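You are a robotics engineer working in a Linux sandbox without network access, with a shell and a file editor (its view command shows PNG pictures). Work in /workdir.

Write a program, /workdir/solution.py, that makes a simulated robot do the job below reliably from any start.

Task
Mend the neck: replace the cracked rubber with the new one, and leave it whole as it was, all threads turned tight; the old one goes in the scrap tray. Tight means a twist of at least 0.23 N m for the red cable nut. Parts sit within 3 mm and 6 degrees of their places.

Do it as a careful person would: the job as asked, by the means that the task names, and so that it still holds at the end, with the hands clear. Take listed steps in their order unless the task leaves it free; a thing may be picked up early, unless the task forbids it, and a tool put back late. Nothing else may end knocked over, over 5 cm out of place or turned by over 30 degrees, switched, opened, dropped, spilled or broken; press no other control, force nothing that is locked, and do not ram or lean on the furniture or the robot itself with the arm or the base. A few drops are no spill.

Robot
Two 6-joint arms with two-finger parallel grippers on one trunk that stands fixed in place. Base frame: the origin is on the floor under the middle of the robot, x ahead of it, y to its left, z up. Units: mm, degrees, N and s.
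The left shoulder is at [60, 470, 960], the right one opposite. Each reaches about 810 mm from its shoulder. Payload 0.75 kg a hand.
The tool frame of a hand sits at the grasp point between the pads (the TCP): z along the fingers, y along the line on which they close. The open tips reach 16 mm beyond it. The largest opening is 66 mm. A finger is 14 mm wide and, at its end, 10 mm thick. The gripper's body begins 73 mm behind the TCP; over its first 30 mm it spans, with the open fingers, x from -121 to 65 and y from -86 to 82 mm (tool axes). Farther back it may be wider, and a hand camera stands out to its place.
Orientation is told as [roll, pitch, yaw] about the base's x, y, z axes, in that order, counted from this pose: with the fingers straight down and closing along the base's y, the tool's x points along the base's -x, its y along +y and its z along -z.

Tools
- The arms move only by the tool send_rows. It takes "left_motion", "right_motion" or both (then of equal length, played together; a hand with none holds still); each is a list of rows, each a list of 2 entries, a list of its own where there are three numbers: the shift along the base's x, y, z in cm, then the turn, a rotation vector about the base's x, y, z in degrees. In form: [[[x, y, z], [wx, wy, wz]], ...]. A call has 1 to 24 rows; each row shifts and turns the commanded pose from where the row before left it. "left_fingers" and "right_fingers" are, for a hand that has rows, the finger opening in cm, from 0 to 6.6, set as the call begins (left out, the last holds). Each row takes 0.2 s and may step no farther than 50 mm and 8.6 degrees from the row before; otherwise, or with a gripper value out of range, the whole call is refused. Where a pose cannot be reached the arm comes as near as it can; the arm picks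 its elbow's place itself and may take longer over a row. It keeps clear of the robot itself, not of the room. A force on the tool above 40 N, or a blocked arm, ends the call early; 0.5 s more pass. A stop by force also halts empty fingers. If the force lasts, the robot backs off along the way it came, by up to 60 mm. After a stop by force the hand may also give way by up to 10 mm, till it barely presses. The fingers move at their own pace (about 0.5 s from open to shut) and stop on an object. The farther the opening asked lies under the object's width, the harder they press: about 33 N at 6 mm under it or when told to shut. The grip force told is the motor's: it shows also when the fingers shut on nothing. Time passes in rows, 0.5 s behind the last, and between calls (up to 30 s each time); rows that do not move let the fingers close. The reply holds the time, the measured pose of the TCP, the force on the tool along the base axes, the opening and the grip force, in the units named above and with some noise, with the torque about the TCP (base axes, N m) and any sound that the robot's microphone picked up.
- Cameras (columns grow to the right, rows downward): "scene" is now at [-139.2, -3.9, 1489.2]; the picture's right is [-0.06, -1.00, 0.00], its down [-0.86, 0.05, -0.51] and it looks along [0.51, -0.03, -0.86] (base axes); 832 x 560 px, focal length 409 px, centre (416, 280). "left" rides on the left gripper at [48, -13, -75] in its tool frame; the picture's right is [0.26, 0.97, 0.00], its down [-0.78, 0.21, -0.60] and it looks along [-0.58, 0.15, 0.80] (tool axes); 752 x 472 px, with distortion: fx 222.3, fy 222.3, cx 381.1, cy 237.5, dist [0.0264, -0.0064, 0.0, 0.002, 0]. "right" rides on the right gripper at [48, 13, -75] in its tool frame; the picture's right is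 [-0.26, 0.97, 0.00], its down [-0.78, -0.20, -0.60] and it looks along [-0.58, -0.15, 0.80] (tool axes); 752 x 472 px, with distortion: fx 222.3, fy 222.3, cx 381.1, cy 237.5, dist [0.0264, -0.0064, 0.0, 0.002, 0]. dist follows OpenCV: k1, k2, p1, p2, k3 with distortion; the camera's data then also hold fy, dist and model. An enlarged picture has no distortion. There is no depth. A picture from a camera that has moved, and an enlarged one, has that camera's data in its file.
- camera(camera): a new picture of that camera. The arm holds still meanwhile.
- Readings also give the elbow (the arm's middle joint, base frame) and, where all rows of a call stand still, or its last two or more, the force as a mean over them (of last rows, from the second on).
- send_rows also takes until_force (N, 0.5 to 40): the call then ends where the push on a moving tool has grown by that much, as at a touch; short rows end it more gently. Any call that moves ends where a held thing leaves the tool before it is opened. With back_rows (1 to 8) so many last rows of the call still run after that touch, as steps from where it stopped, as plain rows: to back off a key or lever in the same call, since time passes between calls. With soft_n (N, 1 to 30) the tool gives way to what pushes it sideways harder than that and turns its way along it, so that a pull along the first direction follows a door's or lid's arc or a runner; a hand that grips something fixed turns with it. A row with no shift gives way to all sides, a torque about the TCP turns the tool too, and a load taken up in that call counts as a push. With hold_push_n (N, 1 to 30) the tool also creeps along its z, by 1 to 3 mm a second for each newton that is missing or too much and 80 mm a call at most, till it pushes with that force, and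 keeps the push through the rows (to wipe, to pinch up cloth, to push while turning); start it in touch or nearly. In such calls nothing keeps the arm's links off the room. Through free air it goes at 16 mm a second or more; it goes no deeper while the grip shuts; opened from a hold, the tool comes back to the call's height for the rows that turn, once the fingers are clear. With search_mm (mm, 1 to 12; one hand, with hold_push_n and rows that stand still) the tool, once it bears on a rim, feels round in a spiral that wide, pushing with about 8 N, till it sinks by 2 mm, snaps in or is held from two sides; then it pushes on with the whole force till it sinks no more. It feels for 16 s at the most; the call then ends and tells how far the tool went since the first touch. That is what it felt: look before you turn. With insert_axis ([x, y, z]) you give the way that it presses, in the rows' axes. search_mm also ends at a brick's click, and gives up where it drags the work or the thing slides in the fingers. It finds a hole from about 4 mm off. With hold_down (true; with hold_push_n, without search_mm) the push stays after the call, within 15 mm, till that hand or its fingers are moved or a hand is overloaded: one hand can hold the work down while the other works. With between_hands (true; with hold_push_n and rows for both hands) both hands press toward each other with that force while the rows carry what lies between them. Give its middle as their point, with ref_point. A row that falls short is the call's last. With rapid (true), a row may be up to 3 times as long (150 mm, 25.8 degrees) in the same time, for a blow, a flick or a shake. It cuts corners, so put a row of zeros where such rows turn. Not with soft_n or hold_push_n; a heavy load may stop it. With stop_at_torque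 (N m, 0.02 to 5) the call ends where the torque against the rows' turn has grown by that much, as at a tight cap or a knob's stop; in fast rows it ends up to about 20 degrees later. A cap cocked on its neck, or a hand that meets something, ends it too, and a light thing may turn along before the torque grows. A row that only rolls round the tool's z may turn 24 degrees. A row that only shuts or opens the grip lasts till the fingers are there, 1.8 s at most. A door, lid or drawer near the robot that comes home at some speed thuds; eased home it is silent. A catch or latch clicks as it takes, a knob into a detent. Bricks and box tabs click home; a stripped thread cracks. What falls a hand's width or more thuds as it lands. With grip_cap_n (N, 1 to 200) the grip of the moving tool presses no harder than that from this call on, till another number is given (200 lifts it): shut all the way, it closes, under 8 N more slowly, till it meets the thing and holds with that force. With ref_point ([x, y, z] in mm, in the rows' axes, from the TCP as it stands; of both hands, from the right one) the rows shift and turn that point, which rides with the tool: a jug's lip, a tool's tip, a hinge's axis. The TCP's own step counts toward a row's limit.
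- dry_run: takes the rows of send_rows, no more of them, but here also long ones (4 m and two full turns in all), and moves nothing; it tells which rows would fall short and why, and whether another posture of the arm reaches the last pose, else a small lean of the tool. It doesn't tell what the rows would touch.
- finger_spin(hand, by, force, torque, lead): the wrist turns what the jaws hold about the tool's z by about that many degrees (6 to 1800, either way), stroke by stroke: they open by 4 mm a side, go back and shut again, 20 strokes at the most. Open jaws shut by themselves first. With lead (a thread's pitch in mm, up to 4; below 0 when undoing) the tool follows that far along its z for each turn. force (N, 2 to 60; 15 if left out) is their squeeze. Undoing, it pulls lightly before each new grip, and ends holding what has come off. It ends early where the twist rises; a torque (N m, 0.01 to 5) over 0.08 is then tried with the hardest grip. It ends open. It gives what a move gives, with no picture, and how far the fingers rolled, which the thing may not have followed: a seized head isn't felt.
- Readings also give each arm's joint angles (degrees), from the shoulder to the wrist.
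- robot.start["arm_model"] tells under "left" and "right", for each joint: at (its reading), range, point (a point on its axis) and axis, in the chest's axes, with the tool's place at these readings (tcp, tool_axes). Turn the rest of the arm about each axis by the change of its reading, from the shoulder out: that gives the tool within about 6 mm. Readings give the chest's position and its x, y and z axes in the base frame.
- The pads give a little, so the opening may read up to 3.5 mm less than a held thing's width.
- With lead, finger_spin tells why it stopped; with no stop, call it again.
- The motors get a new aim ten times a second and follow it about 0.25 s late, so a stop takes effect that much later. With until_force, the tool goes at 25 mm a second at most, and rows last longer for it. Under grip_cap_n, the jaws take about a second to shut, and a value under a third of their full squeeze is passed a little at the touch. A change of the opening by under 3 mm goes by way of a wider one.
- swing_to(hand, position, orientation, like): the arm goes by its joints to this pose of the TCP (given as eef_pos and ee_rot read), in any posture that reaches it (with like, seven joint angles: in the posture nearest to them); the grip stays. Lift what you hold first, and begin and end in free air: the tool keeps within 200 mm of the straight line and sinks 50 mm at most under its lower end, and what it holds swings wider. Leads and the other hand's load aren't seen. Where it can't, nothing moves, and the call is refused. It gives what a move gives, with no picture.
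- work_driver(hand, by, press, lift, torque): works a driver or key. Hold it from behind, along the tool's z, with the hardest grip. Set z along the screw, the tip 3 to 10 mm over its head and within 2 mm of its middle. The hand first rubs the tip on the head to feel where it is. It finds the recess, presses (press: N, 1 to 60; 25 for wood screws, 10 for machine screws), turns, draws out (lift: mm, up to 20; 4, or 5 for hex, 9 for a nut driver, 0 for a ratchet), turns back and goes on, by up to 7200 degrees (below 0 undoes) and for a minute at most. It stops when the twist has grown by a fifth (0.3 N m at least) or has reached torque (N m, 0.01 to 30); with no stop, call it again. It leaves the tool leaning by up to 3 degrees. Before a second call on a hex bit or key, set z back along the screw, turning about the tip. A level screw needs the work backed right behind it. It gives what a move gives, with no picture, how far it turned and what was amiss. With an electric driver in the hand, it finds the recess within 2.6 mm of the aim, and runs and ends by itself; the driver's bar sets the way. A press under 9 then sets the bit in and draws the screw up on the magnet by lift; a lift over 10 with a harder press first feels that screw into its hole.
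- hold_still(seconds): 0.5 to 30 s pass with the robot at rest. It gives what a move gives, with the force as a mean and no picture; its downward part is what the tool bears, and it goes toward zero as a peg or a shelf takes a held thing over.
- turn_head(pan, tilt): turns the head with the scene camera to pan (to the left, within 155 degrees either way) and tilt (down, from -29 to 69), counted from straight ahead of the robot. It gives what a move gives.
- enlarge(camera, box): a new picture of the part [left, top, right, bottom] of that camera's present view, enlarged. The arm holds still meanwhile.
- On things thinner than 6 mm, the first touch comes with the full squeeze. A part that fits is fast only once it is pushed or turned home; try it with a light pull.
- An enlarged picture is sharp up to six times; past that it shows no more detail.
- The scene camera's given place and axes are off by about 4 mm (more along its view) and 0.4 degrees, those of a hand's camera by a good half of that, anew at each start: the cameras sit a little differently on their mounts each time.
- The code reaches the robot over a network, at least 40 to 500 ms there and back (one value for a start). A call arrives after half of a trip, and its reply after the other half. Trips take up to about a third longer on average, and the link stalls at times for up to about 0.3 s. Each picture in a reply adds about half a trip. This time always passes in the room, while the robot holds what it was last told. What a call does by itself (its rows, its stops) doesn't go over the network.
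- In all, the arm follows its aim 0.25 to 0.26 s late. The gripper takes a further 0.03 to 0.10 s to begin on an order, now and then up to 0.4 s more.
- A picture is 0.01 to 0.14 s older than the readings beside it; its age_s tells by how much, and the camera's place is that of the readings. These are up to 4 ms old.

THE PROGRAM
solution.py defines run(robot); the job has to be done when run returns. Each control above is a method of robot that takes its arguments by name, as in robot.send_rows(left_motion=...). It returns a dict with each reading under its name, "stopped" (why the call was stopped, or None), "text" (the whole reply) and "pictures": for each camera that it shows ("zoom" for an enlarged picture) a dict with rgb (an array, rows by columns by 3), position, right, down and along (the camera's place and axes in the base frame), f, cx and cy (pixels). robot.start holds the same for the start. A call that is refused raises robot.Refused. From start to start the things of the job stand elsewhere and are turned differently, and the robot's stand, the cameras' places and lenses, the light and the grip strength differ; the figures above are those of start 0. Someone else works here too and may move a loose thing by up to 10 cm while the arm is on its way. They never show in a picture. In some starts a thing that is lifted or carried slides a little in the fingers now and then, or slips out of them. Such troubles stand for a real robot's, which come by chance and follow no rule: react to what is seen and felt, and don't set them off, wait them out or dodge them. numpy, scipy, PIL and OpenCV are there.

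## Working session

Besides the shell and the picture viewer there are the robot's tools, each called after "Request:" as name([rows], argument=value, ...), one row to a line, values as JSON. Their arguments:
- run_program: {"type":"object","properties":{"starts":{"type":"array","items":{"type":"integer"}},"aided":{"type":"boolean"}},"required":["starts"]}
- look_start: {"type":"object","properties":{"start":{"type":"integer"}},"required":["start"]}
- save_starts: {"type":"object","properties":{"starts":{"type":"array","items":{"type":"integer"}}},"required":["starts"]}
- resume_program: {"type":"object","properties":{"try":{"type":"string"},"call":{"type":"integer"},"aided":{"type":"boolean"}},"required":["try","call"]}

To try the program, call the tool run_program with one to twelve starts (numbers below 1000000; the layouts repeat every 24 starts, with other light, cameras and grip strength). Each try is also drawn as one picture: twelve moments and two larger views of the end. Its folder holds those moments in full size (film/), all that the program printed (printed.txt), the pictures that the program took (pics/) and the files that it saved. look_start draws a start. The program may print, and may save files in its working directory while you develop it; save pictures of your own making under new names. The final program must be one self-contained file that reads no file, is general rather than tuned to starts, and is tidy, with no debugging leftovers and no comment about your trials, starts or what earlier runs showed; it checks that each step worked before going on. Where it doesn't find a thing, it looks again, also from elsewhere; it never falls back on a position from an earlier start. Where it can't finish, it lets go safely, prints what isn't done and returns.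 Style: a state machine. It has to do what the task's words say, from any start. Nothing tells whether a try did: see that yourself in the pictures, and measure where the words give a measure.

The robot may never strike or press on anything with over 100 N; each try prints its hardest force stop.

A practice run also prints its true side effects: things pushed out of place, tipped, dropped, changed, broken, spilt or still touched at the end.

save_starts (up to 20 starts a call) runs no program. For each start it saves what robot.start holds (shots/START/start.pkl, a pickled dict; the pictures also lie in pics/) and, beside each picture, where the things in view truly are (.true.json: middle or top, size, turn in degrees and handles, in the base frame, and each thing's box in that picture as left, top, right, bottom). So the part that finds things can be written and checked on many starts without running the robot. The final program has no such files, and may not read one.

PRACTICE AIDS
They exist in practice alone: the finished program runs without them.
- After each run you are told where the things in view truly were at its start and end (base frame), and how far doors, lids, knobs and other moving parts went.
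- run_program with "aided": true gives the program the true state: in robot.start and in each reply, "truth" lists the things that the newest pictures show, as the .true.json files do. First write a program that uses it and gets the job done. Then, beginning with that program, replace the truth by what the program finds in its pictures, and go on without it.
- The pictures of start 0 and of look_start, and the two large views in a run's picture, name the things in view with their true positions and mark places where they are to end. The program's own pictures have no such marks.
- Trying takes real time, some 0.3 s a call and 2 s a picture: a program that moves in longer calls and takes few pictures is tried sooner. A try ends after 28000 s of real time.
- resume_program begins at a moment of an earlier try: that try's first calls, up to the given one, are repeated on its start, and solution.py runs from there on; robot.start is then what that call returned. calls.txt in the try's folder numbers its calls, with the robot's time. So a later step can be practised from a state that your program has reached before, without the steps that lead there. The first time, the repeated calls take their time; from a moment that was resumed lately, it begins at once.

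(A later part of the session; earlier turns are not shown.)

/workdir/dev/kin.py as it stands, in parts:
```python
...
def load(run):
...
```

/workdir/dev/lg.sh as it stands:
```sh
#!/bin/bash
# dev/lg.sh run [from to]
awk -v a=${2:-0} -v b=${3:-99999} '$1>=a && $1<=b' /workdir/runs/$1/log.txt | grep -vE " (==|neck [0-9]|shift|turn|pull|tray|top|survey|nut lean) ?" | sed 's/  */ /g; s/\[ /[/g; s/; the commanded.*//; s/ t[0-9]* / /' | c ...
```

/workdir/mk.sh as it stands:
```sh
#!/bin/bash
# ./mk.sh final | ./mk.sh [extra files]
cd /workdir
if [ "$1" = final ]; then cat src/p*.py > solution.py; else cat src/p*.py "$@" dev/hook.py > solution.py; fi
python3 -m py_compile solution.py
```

Request:
run_program(starts=[11,8,20,2,17,9], aided=true)

```text
start 11: the program ran to its end; ended at 476 s after 265 calls; force stops 0; side effects: neck nut on the floor; picture: runs/020_start11/film.png
truly, at the start (base frame, mm): rubber middle [385.0, -27.0, 780.0], turned -90.0 degrees; neck disc middle [385.0, -27.0, 792.0], turned -90.0 degrees; rubber middle [385.0, -27.0, 805.0], turned -90.0 degrees; neck disc middle [385.0, -27.0, 817.0], turned -90.0 degrees; rubber middle [497.0, 41.0, 748.0], turned -30.0 degrees; neck disc middle [385.0, -27.0, 842.0], turned -90.0 degrees; rubber middle [385.0, -27.0, 855.0], turned -90.0 degrees; blue head plate middle [385.0, -27.0, 869.0], turned -90.0 degrees; cable bushing middle [385.0, -27.0, 882.0], turned -90.0 degrees; red cable nut middle [385.0, -27.0, 897.0], turned -90.0 degrees; cracked rubber middle [385.0, -27.0, 830.0], turned -90.0 degrees; neck scrap top [348.0, 118.0, 744.0], turned -70.0 degrees; scrap tray middle [348.0, 118.0, 752.0], turned -70.0 degrees; load cell middle [419.0, 273.0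, 758.0], turned -90.0 degrees; brown mailer right inner wall middle [279.0, 290.0, 741.0], turned to -0.0 degrees (shut 90.0, open 0.0); brown mailer right wall top middle [279.0, 317.0, 741.0], turned to -0.0 degrees (shut 90.0, open 0.0)
truly, at the end (base frame, mm): rubber middle [385.0, -27.0, 780.0], turned -90.0 degrees; neck disc middle [385.0, -27.0, 792.0], turned -90.0 degrees; rubber middle [385.0, -27.0, 805.0], turned -90.0 degrees; neck disc middle [385.0, -27.0, 817.0], turned -90.0 degrees; rubber middle [497.0, 41.0, 748.0], turned -30.0 degrees; neck disc middle [385.0, -27.0, 842.0], turned -90.0 degrees; rubber middle [385.0, -27.0, 855.0], turned -90.0 degrees; blue head plate middle [385.0, -27.0, 869.0], turned -90.0 degrees; cable bushing middle [385.0, -27.0, 882.0], turned -90.0 degrees; red cable nut middle [758.0, -753.0, 15.0], turned -137.0 degrees; cracked rubber middle [385.0, -27.0, 830.0], turned -90.0 degrees; neck scrap top [348.0, 118.0, 744.0], turned -70.0 degrees; brown mailer middle [279.0, 443.0, 741.0], turned -90.0 degrees; brown mailer front wall middle [210.0, 443.0, 741.0], turned to 0.0 degrees (shut 90.0, open 0.0); brown mailer right front ear middle [212.0, 355.0, 741.0], turned to -0.0 degrees (shut 90.0, open 0.0); brown mailer right outer wall middle [279.0, 345.0, 741.0], turned to -0.0 degrees (shut 90.0, open 0.0)
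truly, parts that move: brown mailer right inner wall turns from 90 (shut) to 0 (open) degrees: -0 at the start, -0 to -0 on the way, -0 at the end; brown mailer right wall top turns from 90 (shut) to 0 (open) degrees: -0 at the start, -0 to -0 on the way, -0 at the end; brown mailer right front ear turns from 90 (shut) to 0 (open) degrees: -0 at the start, -0 to -0 on the way, -0 at the end; brown mailer right outer wall turns from 90 (shut) to 0 (open) degrees: -0 at the start, -0 to -0 on the way, -0 at the end; brown mailer front wall turns from 90 (shut) to 0 (open) degrees: 0 at the start, 0 to 0 on the way, 0 at the end
262 t468 == give_up
265 t476 Not done: the cracked rubber is not in the scrap tray; the neck is not whole with the new rubber; the nut is not tight

start 8: the program ran to its end; ended at 532 s after 268 calls; force stops 0; side effects: none; picture: runs/020_start8/film.png
truly, at the start (base frame, mm): rubber middle [435.0, 123.0, 780.0], turned -90.0 degrees; neck disc middle [435.0, 123.0, 792.0], turned -90.0 degrees; rubber middle [435.0, 123.0, 805.0], turned -90.0 degrees; neck disc middle [435.0, 123.0, 817.0], turned -90.0 degrees; rubber middle [542.0, 210.0, 748.0], turned 89.0 degrees; neck disc middle [435.0, 123.0, 842.0], turned -90.0 degrees; rubber middle [435.0, 123.0, 855.0], turned -90.0 degrees; blue head plate middle [435.0, 123.0, 869.0], turned -90.0 degrees; cable bushing middle [435.0, 123.0, 882.0], turned -90.0 degrees; red cable nut middle [435.0, 123.0, 897.0], turned -90.0 degrees; cracked rubber middle [435.0, 123.0, 830.0], turned -90.0 degrees; neck scrap top [475.0, -22.0, 744.0], turned -90.0 degrees; scrap tray middle [475.0, -22.0, 752.0], turned -90.0 degrees; load cell middle [469.0, 423.0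, 758.0], turned -90.0 degrees; brown mailer right inner wall middle [329.0, 440.0, 741.0], turned to -0.0 degrees (shut 90.0, open 0.0); brown mailer right wall top middle [329.0, 467.0, 741.0], turned to -0.0 degrees (shut 90.0, open 0.0)
truly, at the end (base frame, mm): rubber middle [435.0, 123.0, 780.0], turned -90.0 degrees; neck disc middle [435.0, 123.0, 792.0], turned -90.0 degrees; rubber middle [435.0, 123.0, 805.0], turned -90.0 degrees; neck disc middle [435.0, 123.0, 817.0], turned -90.0 degrees; rubber middle [542.0, 210.0, 748.0], turned 89.0 degrees; neck disc middle [435.0, 123.0, 842.0], turned -90.0 degrees; rubber middle [435.0, 123.0, 855.0], turned -90.0 degrees; blue head plate middle [435.0, 123.0, 869.0], turned -90.0 degrees; cable bushing middle [435.0, 123.0, 882.0], turned -90.0 degrees; cracked rubber middle [435.0, 123.0, 830.0], turned -90.0 degrees; neck scrap top [475.0, -22.0, 744.0], turned -90.0 degrees; brown mailer right inner wall middle [329.0, 440.0, 741.0], turned to -0.0 degrees (shut 90.0, open 0.0); brown mailer right wall top middle [329.0, 467.0, 741.0], turned to -0.0 degrees (shut 90.0, open 0.0); brown mailer right front ear middle [262.0, 505.0, 741.0], turned to -0.0 degrees (shut 90.0, open 0.0); brown mailer right outer wall middle [329.0, 495.0, 741.0], turned to -0.0 degrees (shut 90.0, open 0.0); brown mailer right back ear middle [395.0, 505.0, 741.0], turned to 0.0 degrees (shut 90.0, open 0.0)
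truly, parts that move: brown mailer right inner wall turns from 90 (shut) to 0 (open) degrees: -0 at the start, -0 to -0 on the way, -0 at the end; brown mailer right wall top turns from 90 (shut) to 0 (open) degrees: -0 at the start, -0 to -0 on the way, -0 at the end; brown mailer right front ear turns from 90 (shut) to 0 (open) degrees: -0 at the start, -0 to -0 on the way, -0 at the end; brown mailer right outer wall turns from 90 (shut) to 0 (open) degrees: -0 at the start, -0 to -0 on the way, -0 at the end; brown mailer right back ear turns from 90 (shut) to 0 (open) degrees: 0 at the start, 0 to 0 on the way, 0 at the end
265 t524 == give_up
268 t532 Not done: the cracked rubber is not in the scrap tray; the neck is not whole with the new rubber; the nut is not tight

start 20: the program ran to its end; ended at 514 s after 291 calls; force stops 0; side effects: neck nut on the floor; picture: runs/020_start20/film.png
truly, at the start (base frame, mm): rubber middle [435.0, -77.0, 780.0], turned -90.0 degrees; neck disc middle [435.0, -77.0, 792.0], turned -90.0 degrees; rubber middle [435.0, -77.0, 805.0], turned -90.0 degrees; neck disc middle [435.0, -77.0, 817.0], turned -90.0 degrees; rubber middle [464.0, 112.0, 748.0], turned 131.0 degrees; neck disc middle [435.0, -77.0, 842.0], turned -90.0 degrees; rubber middle [435.0, -77.0, 855.0], turned -90.0 degrees; blue head plate middle [435.0, -77.0, 869.0], turned -90.0 degrees; cable bushing middle [435.0, -77.0, 882.0], turned -90.0 degrees; red cable nut middle [435.0, -77.0, 897.0], turned -90.0 degrees; cracked rubber middle [435.0, -77.0, 830.0], turned -90.0 degrees; neck scrap top [475.0, -222.0, 744.0], turned -90.0 degrees; scrap tray middle [475.0, -222.0, 752.0], turned -90.0 degrees; brown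 mailer right inner wall middle [329.0, 240.0, 741.0], turned to -0.0 degrees (shut 90.0, open 0.0); brown mailer right wall top middle [329.0, 267.0, 741.0], turned to -0.0 degrees (shut 90.0, open 0.0); load cell middle [469.0, 223.0, 758.0], turned -90.0 degrees
truly, at the end (base frame, mm): rubber middle [435.0, -77.0, 780.0], turned -90.0 degrees; neck disc middle [435.0, -77.0, 792.0], turned -90.0 degrees; rubber middle [435.0, -77.0, 805.0], turned -90.0 degrees; neck disc middle [435.0, -77.0, 817.0], turned -90.0 degrees; rubber middle [464.0, 112.0, 748.0], turned 131.0 degrees; neck disc middle [435.0, -77.0, 842.0], turned -90.0 degrees; rubber middle [435.0, -77.0, 855.0], turned -90.0 degrees; blue head plate middle [435.0, -77.0, 869.0], turned -90.0 degrees; cable bushing middle [435.0, -77.0, 882.0], turned -90.0 degrees; cracked rubber middle [435.0, -77.0, 830.0], turned -90.0 degrees; neck scrap top [476.0, -222.0, 744.0], turned -90.0 degrees; brown mailer front wall middle [260.0, 393.0, 741.0], turned to 0.0 degrees (shut 90.0, open 0.0); brown mailer middle [329.0, 393.0, 741.0], turned -90.0 degrees; brown mailer left front ear middle [262.0, 481.0, 741.0], turned to -0.0 degrees (shut 90.0, open 0.0); brown mailer right front ear middle [262.0, 305.0, 741.0], turned to -0.0 degrees (shut 90.0, open 0.0); brown mailer left outer wall middle [329.0, 491.0, 741.0], turned to -0.0 degrees (shut 90.0, open 0.0)
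truly, parts that move: brown mailer right inner wall turns from 90 (shut) to 0 (open) degrees: -0 at the start, -0 to -0 on the way, -0 at the end; brown mailer right wall top turns from 90 (shut) to 0 (open) degrees: -0 at the start, -0 to -0 on the way, -0 at the end; brown mailer front wall turns from 90 (shut) to 0 (open) degrees: 0 at the start, 0 to 0 on the way, 0 at the end; brown mailer left front ear turns from 90 (shut) to 0 (open) degrees: -0 at the start, -0 to -0 on the way, -0 at the end; brown mailer right front ear turns from 90 (shut) to 0 (open) degrees: -0 at the start, -0 to -0 on the way, -0 at the end; brown mailer right lid wing turns from 90 (shut) to 0 (open) degrees: 0 at the start, 0 to 0 on the way, 0 at the end; brown mailer left outer wall turns from 90 (shut) to 0 (open) degrees: -0 at the start, -0 to -0 on the way, -0 at the end
288 t507 == give_up
291 t514 Not done: the cracked rubber is not in the scrap tray; the neck is not whole with the new rubber; the nut is not tight

start 2: the program ran to its end; ended at 430 s after 207 calls; force stops 0; side effects: none; picture: runs/020_start2/film.png
truly, at the start (base frame, mm): rubber middle [435.0, 73.0, 780.0], turned -90.0 degrees; neck disc middle [435.0, 73.0, 792.0], turned -90.0 degrees; rubber middle [435.0, 73.0, 805.0], turned -90.0 degrees; neck disc middle [435.0, 73.0, 817.0], turned -90.0 degrees; rubber middle [377.0, 196.0, 748.0], turned -12.0 degrees; neck disc middle [435.0, 73.0, 842.0], turned -90.0 degrees; rubber middle [435.0, 73.0, 855.0], turned -90.0 degrees; blue head plate middle [435.0, 73.0, 869.0], turned -90.0 degrees; cable bushing middle [435.0, 73.0, 882.0], turned -90.0 degrees; red cable nut middle [435.0, 73.0, 897.0], turned -90.0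 degrees; cracked rubber middle [435.0, 73.0, 830.0], turned -90.0 degrees; neck scrap top [475.0, -72.0, 744.0], turned -90.0 degrees; scrap tray middle [475.0, -72.0, 752.0], turned -90.0 degrees; brown mailer right inner wall middle [329.0, 390.0, 741.0], turned to -0.0 degrees (shut 90.0, open 0.0); brown mailer right wall top middle [329.0, 417.0, 741.0], turned to -0.0 degrees (shut 90.0, open 0.0); load cell middle [469.0, 373.0, 758.0], turned -90.0 degrees
truly, at the end (base frame, mm): rubber middle [435.0, 73.0, 780.0], turned -90.0 degrees; neck disc middle [435.0, 73.0, 792.0], turned -90.0 degrees; rubber middle [435.0, 73.0, 805.0], turned -90.0 degrees; neck disc middle [435.0, 73.0, 817.0], turned -90.0 degrees; rubber middle [377.0, 196.0, 748.0], turned -12.0 degrees; neck disc middle [307.0, 95.0, 744.0], turned -100.0 degrees; rubber middle [333.0, 25.0, 748.0], turned -102.0 degrees; blue head plate middle [475.0, 206.0, 746.0], turned -144.0 degrees; cable bushing middle [356.0, 136.0, 747.0], turned -87.0 degrees; red cable nut middle [417.0, 190.0, 748.0], turned -19.0 degrees; neck scrap top [475.0, -72.0, 744.0], turned -90.0 degrees; scrap tray middle [475.0, -72.0, 752.0], turned -90.0 degrees; brown mailer right inner wall middle [329.0, 390.0, 741.0], turned to -0.0 degrees (shut 90.0, open 0.0); load cell middle [469.0, 373.0, 758.0], turned -90.0 degrees; brown mailer right wall top middle [329.0, 417.0, 741.0], turned to -0.0 degrees (shut 90.0, open 0.0); brown mailer right outer wall middle [329.0, 445.0, 741.0], turned to -0.0 degrees (shut 90.0, open 0.0)
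truly, parts that move: brown mailer right inner wall turns from 90 (shut) to 0 (open) degrees: -0 at the start, -0 to -0 on the way, -0 at the end; brown mailer right wall top turns from 90 (shut) to 0 (open) degrees: -0 at the start, -0 to -0 on the way, -0 at the end; brown mailer right front ear turns from 90 (shut) to 0 (open) degrees: -0 at the start, -0 to -0 on the way, -0 at the end; brown mailer right outer wall turns from 90 (shut) to 0 (open) degrees: -0 at the start, -0 to -0 on the way, -0 at the end; brown mailer right lid wing turns from 90 (shut) to 0 (open) degrees: 0 at the start, 0 to 0 on the way, 0 at the end
207 t429 == plan
207 t429 test over

start 17: the program ran to its end; ended at 475 s after 263 calls; force stops 0; side effects: neck nut on the floor; picture: runs/020_start17/film.png
truly, at the start (base frame, mm): rubber middle [385.0, -127.0, 780.0], turned -90.0 degrees; neck disc middle [385.0, -127.0, 792.0], turned -90.0 degrees; rubber middle [385.0, -127.0, 805.0], turned -90.0 degrees; neck disc middle [385.0, -127.0, 817.0], turned -90.0 degrees; rubber middle [495.0, -92.0, 748.0], turned 129.0 degrees; neck disc middle [385.0, -127.0, 842.0], turned -90.0 degrees; rubber middle [385.0, -127.0, 855.0], turned -90.0 degrees; blue head plate middle [385.0, -127.0, 869.0], turned -90.0 degrees; cable bushing middle [385.0, -127.0, 882.0], turned -90.0 degrees; red cable nut middle [385.0, -127.0, 897.0], turned -90.0 degrees; cracked rubber middle [385.0, -127.0, 830.0], turned -90.0 degrees; neck scrap top [425.0, -272.0, 744.0], turned -90.0 degrees; scrap tray middle [425.0, -272.0, 752.0], turned -90.0 degrees; brown mailer right inner wall middle [279.0, 190.0, 741.0], turned to -0.0 degrees (shut 90.0, open 0.0);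 load cell middle [419.0, 173.0, 758.0], turned -90.0 degrees; brown mailer right wall top middle [279.0, 217.0, 741.0], turned to -0.0 degrees (shut 90.0, open 0.0)
truly, at the end (base frame, mm): rubber middle [385.0, -127.0, 780.0], turned -90.0 degrees; neck disc middle [385.0, -127.0, 792.0], turned -90.0 degrees; rubber middle [385.0, -127.0, 805.0], turned -90.0 degrees; neck disc middle [385.0, -127.0, 817.0], turned -90.0 degrees; rubber middle [495.0, -92.0, 748.0], turned 129.0 degrees; neck disc middle [385.0, -127.0, 842.0], turned -90.0 degrees; rubber middle [385.0, -127.0, 855.0], turned -90.0 degrees; blue head plate middle [385.0, -127.0, 869.0], turned -90.0 degrees; cable bushing middle [385.0, -127.0, 882.0], turned -90.0 degrees; red cable nut middle [321.0, -634.0, 8.0], turned -146.0 degrees; cracked rubber middle [385.0, -127.0, 830.0], turned -90.0 degrees; neck scrap top [425.0, -272.0, 744.0], turned -90.0 degrees; brown mailer left front ear middle [212.0, 431.0, 741.0], turned to -0.0 degrees (shut 90.0, open 0.0); brown mailer left outer wall middle [279.0, 441.0, 741.0], turned to -0.0 degrees (shut 90.0, open 0.0); brown mailer middle [279.0, 343.0, 741.0], turned -90.0 degrees; brown mailer front wall middle [210.0, 343.0, 741.0], turned to 0.0 degrees (shut 90.0, open 0.0)
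truly, parts that move: brown mailer right inner wall turns from 90 (shut) to 0 (open) degrees: -0 at the start, -0 to -0 on the way, -0 at the end; brown mailer right wall top turns from 90 (shut) to 0 (open) degrees: -0 at the start, -0 to -0 on the way, -0 at the end; brown mailer left front ear turns from 90 (shut) to 0 (open) degrees: -0 at the start, -0 to -0 on the way, -0 at the end; brown mailer left outer wall turns from 90 (shut) to 0 (open) degrees: -0 at the start, -0 to -0 on the way, -0 at the end; brown mailer front wall turns from 90 (shut) to 0 (open) degrees: 0 at the start, 0 to 0 on the way, 0 at the end; brown mailer right lid wing turns from 90 (shut) to 0 (open) degrees: 0 at the start, 0 to 0 on the way, 0 at the end; brown mailer right back ear turns from 90 (shut) to 0 (open) degrees: 0 at the start, 0 to 0 on the way, 0 at the end
260 t467 == give_up
263 t474 Not done: the cracked rubber is not in the scrap tray; the neck is not whole with the new rubber; the nut is not tight

start 9: the program ran to its end; ended at 478 s after 243 calls; force stops 0; side effects: none; picture: runs/020_start9/film.png
truly, at the start (base frame, mm): rubber middle [435.0, 23.0, 780.0], turned -90.0 degrees; neck disc middle [435.0, 23.0, 792.0], turned -90.0 degrees; rubber middle [435.0, 23.0, 805.0], turned -90.0 degrees; neck disc middle [435.0, 23.0, 817.0], turned -90.0 degrees; rubber middle [358.0, 126.0, 748.0], turned -35.0 degrees; neck disc middle [435.0, 23.0, 842.0], turned -90.0 degrees; rubber middle [435.0, 23.0, 855.0], turned -90.0 degrees; blue head plate middle [435.0, 23.0, 869.0], turned -90.0 degrees; cable bushing middle [435.0, 23.0, 882.0], turned -90.0 degrees; red cable nut middle [435.0, 23.0, 897.0], turned -90.0 degrees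; cracked rubber middle [435.0, 23.0, 830.0], turned -90.0 degrees; neck scrap top [475.0, -122.0, 744.0], turned -90.0 degrees; brown mailer right inner wall middle [329.0, 340.0, 741.0], turned to -0.0 degrees (shut 90.0, open 0.0); scrap tray middle [475.0, -122.0, 752.0], turned -90.0 degrees; load cell middle [469.0, 323.0, 758.0], turned -90.0 degrees; brown mailer right wall top middle [329.0, 367.0, 741.0], turned to -0.0 degrees (shut 90.0, open 0.0)
truly, at the end (base frame, mm): rubber middle [435.0, 23.0, 780.0], turned -90.0 degrees; neck disc middle [435.0, 23.0, 792.0], turned -90.0 degrees; rubber middle [435.0, 23.0, 805.0], turned -90.0 degrees; neck disc middle [435.0, 23.0, 817.0], turned -90.0 degrees; rubber middle [358.0, 126.0, 748.0], turned -35.0 degrees; neck disc middle [345.0, -66.0, 744.0], turned -103.0 degrees; rubber middle [262.0, 53.0, 748.0], turned -127.0 degrees; blue head plate middle [414.0, 171.0, 746.0], turned -80.0 degrees; cracked rubber middle [435.0, 23.0, 830.0], turned -90.0 degrees; neck scrap top [475.0, -122.0, 744.0], turned -90.0 degrees; scrap tray middle [475.0, -122.0, 752.0], turned -90.0 degrees; leaflet middle [749.0, 31.0, 873.0], turned -87.0 degrees; load cell middle [469.0, 323.0, 758.0], turned -90.0 degrees; brown mailer right inner wall middle [329.0, 340.0, 741.0], turned to -0.0 degrees (shut 90.0, open 0.0); brown mailer right wall top middle [329.0, 367.0, 741.0], turned to -0.0 degrees (shut 90.0, open 0.0)
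truly, parts that move: brown mailer right inner wall turns from 90 (shut) to 0 (open) degrees: -0 at the start, -0 to -0 on the way, -0 at the end; brown mailer right wall top turns from 90 (shut) to 0 (open) degrees: -0 at the start, -0 to -0 on the way, -0 at the end; brown mailer right front ear turns from 90 (shut) to 0 (open) degrees: -0 at the start, -0 to -0 on the way, -0 at the end; brown mailer right outer wall turns from 90 (shut) to 0 (open) degrees: -0 at the start, -0 to -0 on the way, -0 at the end; brown mailer front wall turns from 90 (shut) to 0 (open) degrees: 0 at the start, 0 to 0 on the way, 0 at the end; brown mailer right back ear turns from 90 (shut) to 0 (open) degrees: 0 at the start, 0 to 0 on the way, 0 at the end; brown mailer right lid wing turns from 90 (shut) to 0 (open) degrees: 0 at the start, 0 to 0 on the way, 0 at the end
243 t478 == plan
243 t478 test over
```

```bash
cd /workdir && for s in 11 8 20 17; do echo "-- $s"; W=110 dev/lg.sh 020_start$s | grep -v "spot\| fit " | head -12; done; python3 - <<'E'
import pickle,numpy as np
for s in (11,8,20,17):
    L=pickle.load(open(f'/workdir/runs/020_start{s}/log.pkl','rb')); last=None; print(s)
    for i,e in enumerate(L):
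        T=[t for t in e.get('truth',[]) if 'nut' in t['name']]
        if T and i>60 and (T[0]['centre'],T[0]['tilt'])!=last: last=T[0]['centre'],T[0]['tilt']; print('   ',i,e.get('t'),last)
E
```

```text
-- 11
81 GREMLIN cable nut [15. -16. 940.]
83 Setback in lay_down: the held thing left the tool
91 loose [323.9 -384.5 756.9] [51. -25.4 -0.3] [1.5, 1.63]
91 TRUTH head (array([-437.1, 367.5, 741.9]), 90) 90 1.63
112 Setback in search: the cable nut is nowhere to be seen
121 loose [325.3 -384.7 755.4] [51.6 -24.2 -0.4] [1.43, 1.66]
121 TRUTH head (array([-435.7, 367.3, 740.4]), 90) 90 1.66
142 Setback in search: the cable nut is nowhere to be seen
151 loose [325.9 -385.2 754.7] [51.5 -24.5 -0.3] [1.49, 1.67]
151 TRUTH head (array([-435.1, 366.8, 739.7]), 90) 90 1.67
172 Setback in search: the cable nut is nowhere to be seen
181 loose [325.7 -385.1 754.8] [51.6 -24.2 -0.4] [1.49, 1.67]
-- 8
90 GREMLIN cable nut [13. 26. 937.]
92 Setback in lay_down: the held thing left the tool
120 Setback in search: the cable nut is nowhere to be seen
149 Setback in search: the cable nut is nowhere to be seen
178 Setback in search: the cable nut is nowhere to be seen
207 Setback in search: the cable nut is nowhere to be seen
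236 Setback in search: the cable nut is nowhere to be seen
265 Setback in search: the cable nut is nowhere to be seen
-- 20
83 GREMLIN cable nut [-13. -25. 939.]
85 Setback in lay_down: the held thing left the tool
114 loose [672.7 137.9 754.1] [33.6 -5.1 45.8] [2.17, 2.16]
114 TRUTH hand (array([2999. , 1379.2, 739.1]), 90) 37 2.17
114 Setback in fetch: the cable nut is out of reach
143 Setback in search: the cable nut is nowhere to be seen
172 Setback in search: the cable nut is nowhere to be seen
201 Setback in search: the cable nut is nowhere to be seen
230 Setback in search: the cable nut is nowhere to be seen
259 Setback in search: the cable nut is nowhere to be seen
288 Setback in search: the cable nut is nowhere to be seen
-- 17
85 GREMLIN cable nut [-3. -11. 937.]
87 Setback in lay_down: the held thing left the tool
115 Setback in search: the cable nut is nowhere to be seen
144 Setback in search: the cable nut is nowhere to be seen
173 Setback in search: the cable nut is nowhere to be seen
202 Setback in search: the cable nut is nowhere to be seen
231 Setback in search: the cable nut is nowhere to be seen
260 Setback in search: the cable nut is nowhere to be seen
11
    61 96.4 ([385.0, -27.0, 902.0], 0)
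    64 102.9 ([385.0, -27.0, 903.0], 0)
    72 116.8 ([385.0, -27.0, 904.0], 0)
    79 128.2 ([385.0, -28.0, 915.0], 0)
    80 130.0 ([387.0, -25.0, 933.0], 0)
    81 131.8 ([401.0, -44.0, 932.0], 0)
    82 133.1 ([338.0, -203.0, 757.0], 120)
    83 134.0 ([384.0, -514.0, 61.0], 96)
    84 135.0 ([694.0, -719.0, 15.0], 90)
    85 135.8 ([820.0, -696.0, 17.0], 102)
    86 138.9 ([758.0, -753.0, 15.0], 90)
8
    61 117.0 ([435.0, 123.0, 903.0], 0)
    68 132.6 ([435.0, 123.0, 904.0], 0)
    73 142.3 ([434.0, 124.0, 912.0], 0)
    74 144.4 ([435.0, 124.0, 923.0], 1)
    75 146.4 ([435.0, 123.0, 906.0], 0)
    76 147.6 ([435.0, 123.0, 904.0], 0)
    87 166.6 ([435.0, 123.0, 910.0], 1)
    88 168.8 ([434.0, 124.0, 923.0], 1)
    89 170.4 ([433.0, 125.0, 930.0], 1)
    90 172.3 ([446.0, 150.0, 927.0], 1)
    91 173.5 ([427.0, 227.0, 757.0], 99)
    92 174.8 ([215.0, 323.0, 755.0], 90)
    93 176.0 ([124.0, 130.0, 61.0], 90)
20
    61 101.5 ([435.0, -77.0, 903.0], 0)
    69 115.9 ([435.0, -77.0, 904.0], 0)
    80 136.4 ([434.0, -78.0, 912.0], 0)
    81 138.2 ([435.0, -78.0, 925.0], 0)
    82 139.6 ([434.0, -79.0, 932.0], 1)
    83 141.4 ([422.0, -103.0, 931.0], 1)
    84 142.4 ([369.0, -339.0, 733.0], 142)
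    85 143.4 ([-328.0, 15.0, 46.0], 120)
    86 144.4 ([-720.0, -68.0, 15.0], 90)
    87 145.2 ([-967.0, -245.0, 15.0], 90)
    88 148.4 ([-1746.0, -816.0, 15.0], 90)
    89 149.4 ([-1918.0, -944.0, 15.0], 90)
    90 None ([-1929.0, -952.0, 15.0], 90)
    91 153.7 ([-2315.0, -1243.0, 15.0], 90)
    92 None ([-2316.0, -1244.0, 15.0], 90)
    93 None ([-2324.0, -1249.0, 15.0], 90)
17
    61 107.0 ([385.0, -127.0, 902.0], 0)
    62 109.3 ([385.0, -127.0, 903.0], 0)
    70 124.5 ([385.0, -127.0, 904.0], 0)
    82 146.5 ([385.0, -127.0, 905.0], 0)
    83 148.1 ([385.0, -127.0, 914.0], 1)
    84 150.0 ([385.0, -126.0, 928.0], 0)
    85 151.5 ([381.0, -137.0, 928.0], 0)
    86 152.7 ([96.0, -486.0, 242.0], 154)
    87 153.8 ([318.0, -632.0, 9.0], 177)
    88 154.8 ([321.0, -634.0, 8.0], 180)
```

```bash
cd /workdir && for s in 2 9; do echo "-- $s"; W=120 dev/lg.sh 020_start$s | grep -v "spot\| fit \| loose \| held "; done
```

```text
-- 2
83 GREMLIN cable nut [-0. 5. 939.]
93 TRUTH head (array([-0.5, 0.4, 2.9]), 0) 0 3.45
93 fetch cable nut [458.5 203.4 750.9] [0. 0. 57.] left (12, 0) 0.0
98 TRUTH hand (array([-2.2, 0.4, 3.2]), 0) 0 3.14
106 pick bushing [4. 0. 11.2] 11.81 20.5
108 GREMLIN bushing [-6. 5. 937.]
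118 TRUTH head (array([-2.5, -0.8, 2.7]), 0) 0 3.53
118 fetch bushing [362.5 140.2 749.7] [0. 0. 57.] left (12, 60) 7.2
123 TRUTH hand (array([-3. , -1.2, -0.4]), 0) 0 3.49
131 pick head plate [4.3 0. 13. ] 12.05 55.7
133 GREMLIN head plate [69. 107. 935.]
143 TRUTH head (array([-0.5, 1.3, -0.8]), 180) 0 3.3
143 fetch head plate [483.5 212.3 745.2] [0. 0. 57.] left (12, 30) 3.6
148 TRUTH hand (array([-3.8, 0.6, -0.2]), 180) 0 2.89
156 pick rubber [4.3 0. 9. ] 12.11 46.4
159 GREMLIN rubber [-99. -55. 931.]
171 TRUTH head (array([0.6, -0.8, -1.1]), 0) 0 3.43
171 fetch rubber [342.6 29.2 746.9] [0. 0. 57.] left (12, 30) 3.6
176 TRUTH hand (array([1. , -1.6, 0.2]), 0) 0 3.38
185 pick neck disc [4. 0. 11.7] 12.1 55.6
189 lay neck disc [314. 98. 744.5] left 12.1 -0.0 1.0 1.0
190 GREMLIN neck disc [-129. 18. 934.]
202 TRUTH head (array([-2.4, -0.3, 2.8]), 0) 0 3.0
202 fetch neck disc [313.6 99.7 746.8] [0. 0. 57.] left (12, 0) 0.0
207 TRUTH hand (array([-0.4, -0.6, -0.6]), 0) 0 3.0
207 test over
-- 9
80 GREMLIN cable nut [-4. 32. 940.]
90 TRUTH head (array([-0.2, 0.5, -2.7]), 180) 180 3.77
90 fetch cable nut [393.8 179.5 745.3] [-0. -0. -57.] left (-28, 15) 375.8
95 TRUTH hand (array([1.6, -0.8, -3.8]), 180) 180 3.54
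98 pick cable nut [2.7 0. 15.1] 152.22 28.9
102 lay cable nut [480. 156. 751.8] left 152.22 -54.93 0.0 0.0
106 fetch cable nut [480.1 155.3 751.8] [0. 0. 57.] left (12, 0) 0.0
111 TRUTH hand (array([-3.6, -2.8, 6.7]), 90) 89 3.04
111 fetch cable nut [469.4 161.2 761.7] [-6.2 -56.6 1.5] left (12, -60) 229.59
117 TRUTH hand (array([-1.1, -2.5, 0.8]), 90) 89 3.07
120 pick cable nut [2.8 0. 9.6] 100.8 28.2
123 lay cable nut [480. 156. 751.8] left 100.8 -54.93 0.0 0.0
127 fetch cable nut [481.2 155.8 751.8] [0. 0. 57.] left (12, 0) 0.0
132 TRUTH hand (array([-0.1, -1.3, 2.5]), 0) 0 3.16
140 pick bushing [4.6 -0. 12.2] 12.14 21.0
142 GREMLIN bushing [74. 98. 940.]
152 TRUTH head (array([1.3, 0.4, -1.6]), 0) 0 3.4
152 fetch bushing [517.3 104.4 745.4] [0. 0. 57.] left (12, -45) 5.4
157 TRUTH hand (array([0.1, -0.2, -1.2]), 0) 0 3.39
167 pick head plate [3.9 -0. 14.6] 11.97 55.5
170 lay head plate [410. 166. 746.] left 11.97 -0.0 1.0 1.0
171 GREMLIN head plate [-20. 149. 936.]
183 TRUTH head (array([1. , 1.4, -0.9]), 0) 0 3.25
183 fetch head plate [410. 165.4 745.1] [0. 0. 57.] left (12, 15) 1.8
188 TRUTH hand (array([0.9, -0.3, -0.9]), 0) 0 2.89
196 pick rubber [4.3 -0. 11.3] 12.28 46.5
199 GREMLIN rubber [-65. 24. 935.]
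209 TRUTH head (array([0. , 1.5, -0.7]), 0) 0 3.41
209 fetch rubber [257. 47.5 747.3] [0. 0. 57.] left (17, -105) 17.6
215 TRUTH hand (array([-1.2, 2.3, -0.1]), 0) 0 3.34
224 pick neck disc [3.5 0. 12.8] 11.97 55.6
227 GREMLIN neck disc [-92. -85. 945.]
238 TRUTH head (array([-0.5, -0.4, 0. ]), 0) 0 3.11
238 fetch neck disc [339.5 -73.4 744. ] [0. 0. 57.] left (12, -45) 5.4
243 TRUTH hand (array([-1.1, -0.8, -0.5]), 0) 0 3.27
243 test over
```

```bash
cd /workdir && ./mk.sh && cp -r src dev/src_021
```

```text
(no output)
```

Request:
run_program(starts=[26,28,30,31,33,35,37,38,41,42,44,46], aided=true)

```text
start 26: the program ran to its end; ended at 674 s after 368 calls; force stops 0; side effects: none; picture: runs/021_start26/film.png
truly, at the start (base frame, mm): rubber middle [435.0, 73.0, 780.0], turned -90.0 degrees; neck disc middle [435.0, 73.0, 792.0], turned -90.0 degrees; rubber middle [435.0, 73.0, 805.0], turned -90.0 degrees; neck disc middle [435.0, 73.0, 817.0], turned -90.0 degrees; rubber middle [377.0, 196.0, 748.0], turned -12.0 degrees; neck disc middle [435.0, 73.0, 842.0], turned -90.0 degrees; rubber middle [435.0, 73.0, 855.0], turned -90.0 degrees; blue head plate middle [435.0, 73.0, 869.0], turned -90.0 degrees; cable bushing middle [435.0, 73.0, 882.0], turned -90.0 degrees; red cable nut middle [435.0, 73.0, 897.0], turned -90.0 degrees; cracked rubber middle [435.0, 73.0, 830.0], turned -90.0 degrees; neck scrap top [475.0, -72.0, 744.0], turned -90.0 degrees; scrap tray middle [475.0, -72.0, 752.0], turned -90.0 degrees; brown mailer right inner wall middle [329.0, 390.0, 741.0], turned to -0.0 degrees (shut 90.0, open 0.0); load cell middle [469.0, 373.0, 758.0], turned -90.0 degrees; brown mailer right wall top middle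 [329.0, 417.0, 741.0], turned to -0.0 degrees (shut 90.0, open 0.0)
truly, at the end (base frame, mm): rubber middle [435.0, 73.0, 780.0], turned -90.0 degrees; neck disc middle [435.0, 73.0, 792.0], turned -90.0 degrees; rubber middle [435.0, 73.0, 805.0], turned -90.0 degrees; neck disc middle [435.0, 73.0, 817.0], turned -90.0 degrees; rubber middle [435.0, 73.0, 829.0], turned -17.0 degrees; neck disc middle [435.0, 73.0, 842.0], turned -105.0 degrees; rubber middle [435.0, 73.0, 854.0], turned -31.0 degrees; blue head plate middle [435.0, 73.0, 868.0], turned -90.0 degrees; cable bushing middle [435.0, 73.0, 881.0], turned -90.0 degrees; red cable nut middle [435.0, 73.0, 897.0], turned 70.0 degrees; cracked rubber middle [476.0, -73.0, 752.0], turned -96.0 degrees; neck scrap top [475.0, -72.0, 744.0], turned -90.0 degrees; brown mailer right front ear middle [262.0, 454.0, 741.0], turned to -0.0 degrees (shut 90.0, open 0.0); brown mailer right wall top middle [329.0, 417.0, 741.0], turned to -0.0 degrees (shut 90.0, open 0.0); brown mailer right inner wall middle [329.0, 390.0, 741.0], turned to -0.0 degrees (shut 90.0, open 0.0); brown mailer right outer wall middle [329.0, 445.0, 741.0], turned to -0.0 degrees (shut 90.0, open 0.0)
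truly, parts that move: brown mailer right inner wall turns from 90 (shut) to 0 (open) degrees: -0 at the start, -0 to -0 on the way, -0 at the end; brown mailer right wall top turns from 90 (shut) to 0 (open) degrees: -0 at the start, -0 to -0 on the way, -0 at the end; brown mailer right front ear turns from 90 (shut) to 0 (open) degrees: -0 at the start, -0 to -0 on the way, -0 at the end; brown mailer right outer wall turns from 90 (shut) to 0 (open) degrees: -0 at the start, -0 to -0 on the way, -0 at the end; brown mailer right back ear turns from 90 (shut) to 0 (open) degrees: 0 at the start, 0 to 0 on the way, 0 at the end; brown mailer right lid wing turns from 90 (shut) to 0 (open) degrees: 0 at the start, 0 to 0 on the way, 0 at the end
368 t674 scrap 1.0
368 t674 The neck is mended and the cracked rubber lies in the scrap tray.

start 28: the program ran to its end; ended at 682 s after 370 calls; force stops 0; side effects: none; picture: runs/021_start28/film.png
truly, at the start (base frame, mm): rubber middle [435.0, 123.0, 780.0], turned -90.0 degrees; neck disc middle [435.0, 123.0, 792.0], turned -90.0 degrees; rubber middle [435.0, 123.0, 805.0], turned -90.0 degrees; neck disc middle [435.0, 123.0, 817.0], turned -90.0 degrees; neck disc middle [435.0, 123.0, 842.0], turned -90.0 degrees; rubber middle [435.0, 123.0, 855.0], turned -90.0 degrees; blue head plate middle [435.0, 123.0, 869.0], turned -90.0 degrees; cable bushing middle [435.0, 123.0, 882.0], turned -90.0 degrees; red cable nut middle [435.0, 123.0, 897.0], turned -90.0 degrees; cracked rubber middle [435.0, 123.0, 830.0], turned -90.0 degrees; neck scrap top [475.0, -22.0, 744.0], turned -90.0 degrees; load cell middle [469.0, 423.0, 758.0], turned -90.0 degrees; brown mailer right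 inner wall middle [329.0, 440.0, 741.0], turned to -0.0 degrees (shut 90.0, open 0.0); brown mailer right wall top middle [329.0, 467.0, 741.0], turned to -0.0 degrees (shut 90.0, open 0.0); scrap tray middle [475.0, -22.0, 752.0], turned -90.0 degrees; brown mailer right outer wall middle [329.0, 495.0, 741.0], turned to -0.0 degrees (shut 90.0, open 0.0)
truly, at the end (base frame, mm): rubber middle [435.0, 123.0, 780.0], turned -90.0 degrees; neck disc middle [435.0, 123.0, 792.0], turned -90.0 degrees; rubber middle [435.0, 123.0, 805.0], turned -90.0 degrees; neck disc middle [435.0, 123.0, 817.0], turned -90.0 degrees; rubber middle [435.0, 123.0, 829.0], turned 99.0 degrees; neck disc middle [435.0, 123.0, 842.0], turned -75.0 degrees; rubber middle [435.0, 123.0, 854.0], turned -90.0 degrees; blue head plate middle [434.0, 123.0, 868.0], turned -96.0 degrees; cable bushing middle [435.0, 123.0, 881.0], turned -91.0 degrees; red cable nut middle [435.0, 123.0, 897.0], turned -113.0 degrees; cracked rubber middle [475.0, -24.0, 752.0], turned -97.0 degrees; neck scrap top [475.0, -22.0, 744.0], turned -90.0 degrees; brown mailer right inner wall middle [329.0, 440.0, 741.0], turned to -0.0 degrees (shut 90.0, open 0.0); brown mailer right wall top middle [329.0, 467.0, 741.0], turned to -0.0 degrees (shut 90.0, open 0.0); brown mailer right front ear middle [262.0, 504.0, 741.0], turned to -0.0 degrees (shut 90.0, open 0.0); brown mailer right outer wall middle [329.0, 495.0, 741.0], turned to -0.0 degrees (shut 90.0, open 0.0)
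truly, parts that move: brown mailer right inner wall turns from 90 (shut) to 0 (open) degrees: -0 at the start, -0 to -0 on the way, -0 at the end; brown mailer right wall top turns from 90 (shut) to 0 (open) degrees: -0 at the start, -0 to -0 on the way, -0 at the end; brown mailer right outer wall turns from 90 (shut) to 0 (open) degrees: -0 at the start, -0 to -0 on the way, -0 at the end; brown mailer right front ear turns from 90 (shut) to 0 (open) degrees: -0 at the start, -0 to -0 on the way, -0 at the end; brown mailer right back ear turns from 90 (shut) to 0 (open) degrees: 0 at the start, 0 to 0 on the way, 0 at the end; brown mailer right lid wing turns from 90 (shut) to 0 (open) degrees: 0 at the start, 0 to 0 on the way, 0 at the end
370 t682 scrap 1.0
370 t682 The neck is mended and the cracked rubber lies in the scrap tray.

start 30: the program ran to its end; ended at 835 s after 453 calls; force stops 0; side effects: none; picture: runs/021_start30/film.png
truly, at the start (base frame, mm): rubber middle [485.0, 73.0, 780.0], turned -90.0 degrees; neck disc middle [485.0, 73.0, 792.0], turned -90.0 degrees; rubber middle [485.0, 73.0, 805.0], turned -90.0 degrees; neck disc middle [485.0, 73.0, 817.0], turned -90.0 degrees; rubber middle [482.0, 292.0, 748.0], turned 115.0 degrees; neck disc middle [485.0, 73.0, 842.0], turned -90.0 degrees; rubber middle [485.0, 73.0, 855.0], turned -90.0 degrees; blue head plate middle [485.0, 73.0, 869.0], turned -90.0 degrees; cable bushing middle [485.0, 73.0, 882.0], turned -90.0 degrees; red cable nut middle [485.0, 73.0, 897.0], turned -90.0 degrees; cracked rubber middle [485.0, 73.0, 830.0], turned -90.0 degrees; neck scrap top [525.0, -72.0, 744.0], turned -90.0 degrees; brown mailer right inner wall middle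 [379.0, 390.0, 741.0], turned to -0.0 degrees (shut 90.0, open 0.0); brown mailer right wall top middle [379.0, 417.0, 741.0], turned to -0.0 degrees (shut 90.0, open 0.0); load cell middle [519.0, 373.0, 758.0], turned -90.0 degrees; brown mailer right outer wall middle [379.0, 445.0, 741.0], turned to -0.0 degrees (shut 90.0, open 0.0)
truly, at the end (base frame, mm): rubber middle [485.0, 73.0, 780.0], turned -90.0 degrees; neck disc middle [485.0, 73.0, 792.0], turned -90.0 degrees; rubber middle [485.0, 73.0, 805.0], turned -90.0 degrees; neck disc middle [485.0, 73.0, 817.0], turned -90.0 degrees; rubber middle [485.0, 73.0, 829.0], turned 141.0 degrees; neck disc middle [485.0, 73.0, 842.0], turned -90.0 degrees; rubber middle [485.0, 73.0, 854.0], turned -90.0 degrees; blue head plate middle [485.0, 74.0, 868.0], turned -90.0 degrees; cable bushing middle [484.0, 73.0, 881.0], turned -90.0 degrees; red cable nut middle [485.0, 73.0, 897.0], turned 50.0 degrees; cracked rubber middle [524.0, -69.0, 752.0], turned -115.0 degrees; neck scrap top [525.0, -72.0, 744.0], turned -90.0 degrees; brown mailer right front ear middle [312.0, 454.0, 741.0], turned to -0.0 degrees (shut 90.0, open 0.0); brown mailer right inner wall middle [379.0, 390.0, 741.0], turned to -0.0 degrees (shut 90.0, open 0.0); brown mailer right wall top middle [379.0, 417.0, 741.0], turned to -0.0 degrees (shut 90.0, open 0.0); brown mailer right outer wall middle [379.0, 445.0, 741.0], turned to -0.0 degrees (shut 90.0, open 0.0)
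truly, parts that move: brown mailer right inner wall turns from 90 (shut) to 0 (open) degrees: -0 at the start, -0 to -0 on the way, -0 at the end; brown mailer right wall top turns from 90 (shut) to 0 (open) degrees: -0 at the start, -0 to -0 on the way, -0 at the end; brown mailer right outer wall turns from 90 (shut) to 0 (open) degrees: -0 at the start, -0 to -0 on the way, -0 at the end; brown mailer right front ear turns from 90 (shut) to 0 (open) degrees: -0 at the start, -0 to -0 on the way, -0 at the end; brown mailer right back ear turns from 90 (shut) to 0 (open) degrees: 0 at the start, 0 to 0 on the way, 0 at the end; brown mailer right lid wing turns from 90 (shut) to 0 (open) degrees: 0 at the start, 0 to 0 on the way, 0 at the end
453 t835 scrap 1.0
453 t835 The neck is mended and the cracked rubber lies in the scrap tray.

start 31: the program ran to its end; ended at 720 s after 385 calls; force stops 0; side effects: none; picture: runs/021_start31/film.png
truly, at the start (base frame, mm): rubber middle [385.0, -27.0, 780.0], turned -90.0 degrees; neck disc middle [385.0, -27.0, 792.0], turned -90.0 degrees; rubber middle [385.0, -27.0, 805.0], turned -90.0 degrees; neck disc middle [385.0, -27.0, 817.0], turned -90.0 degrees; rubber middle [413.0, 95.0, 748.0], turned 48.0 degrees; neck disc middle [385.0, -27.0, 842.0], turned -90.0 degrees; rubber middle [385.0, -27.0, 855.0], turned -90.0 degrees; blue head plate middle [385.0, -27.0, 869.0], turned -90.0 degrees; cable bushing middle [385.0, -27.0, 882.0], turned -90.0 degrees; red cable nut middle [385.0, -27.0, 897.0], turned -90.0 degrees; cracked rubber middle [385.0, -27.0, 830.0], turned -90.0 degrees; neck scrap top [425.0, -172.0, 744.0], turned -90.0 degrees; scrap tray middle [425.0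, -172.0, 752.0], turned -90.0 degrees; brown mailer right inner wall middle [279.0, 290.0, 741.0], turned to -0.0 degrees (shut 90.0, open 0.0); load cell middle [419.0, 273.0, 758.0], turned -90.0 degrees; brown mailer right wall top middle [279.0, 317.0, 741.0], turned to -0.0 degrees (shut 90.0, open 0.0)
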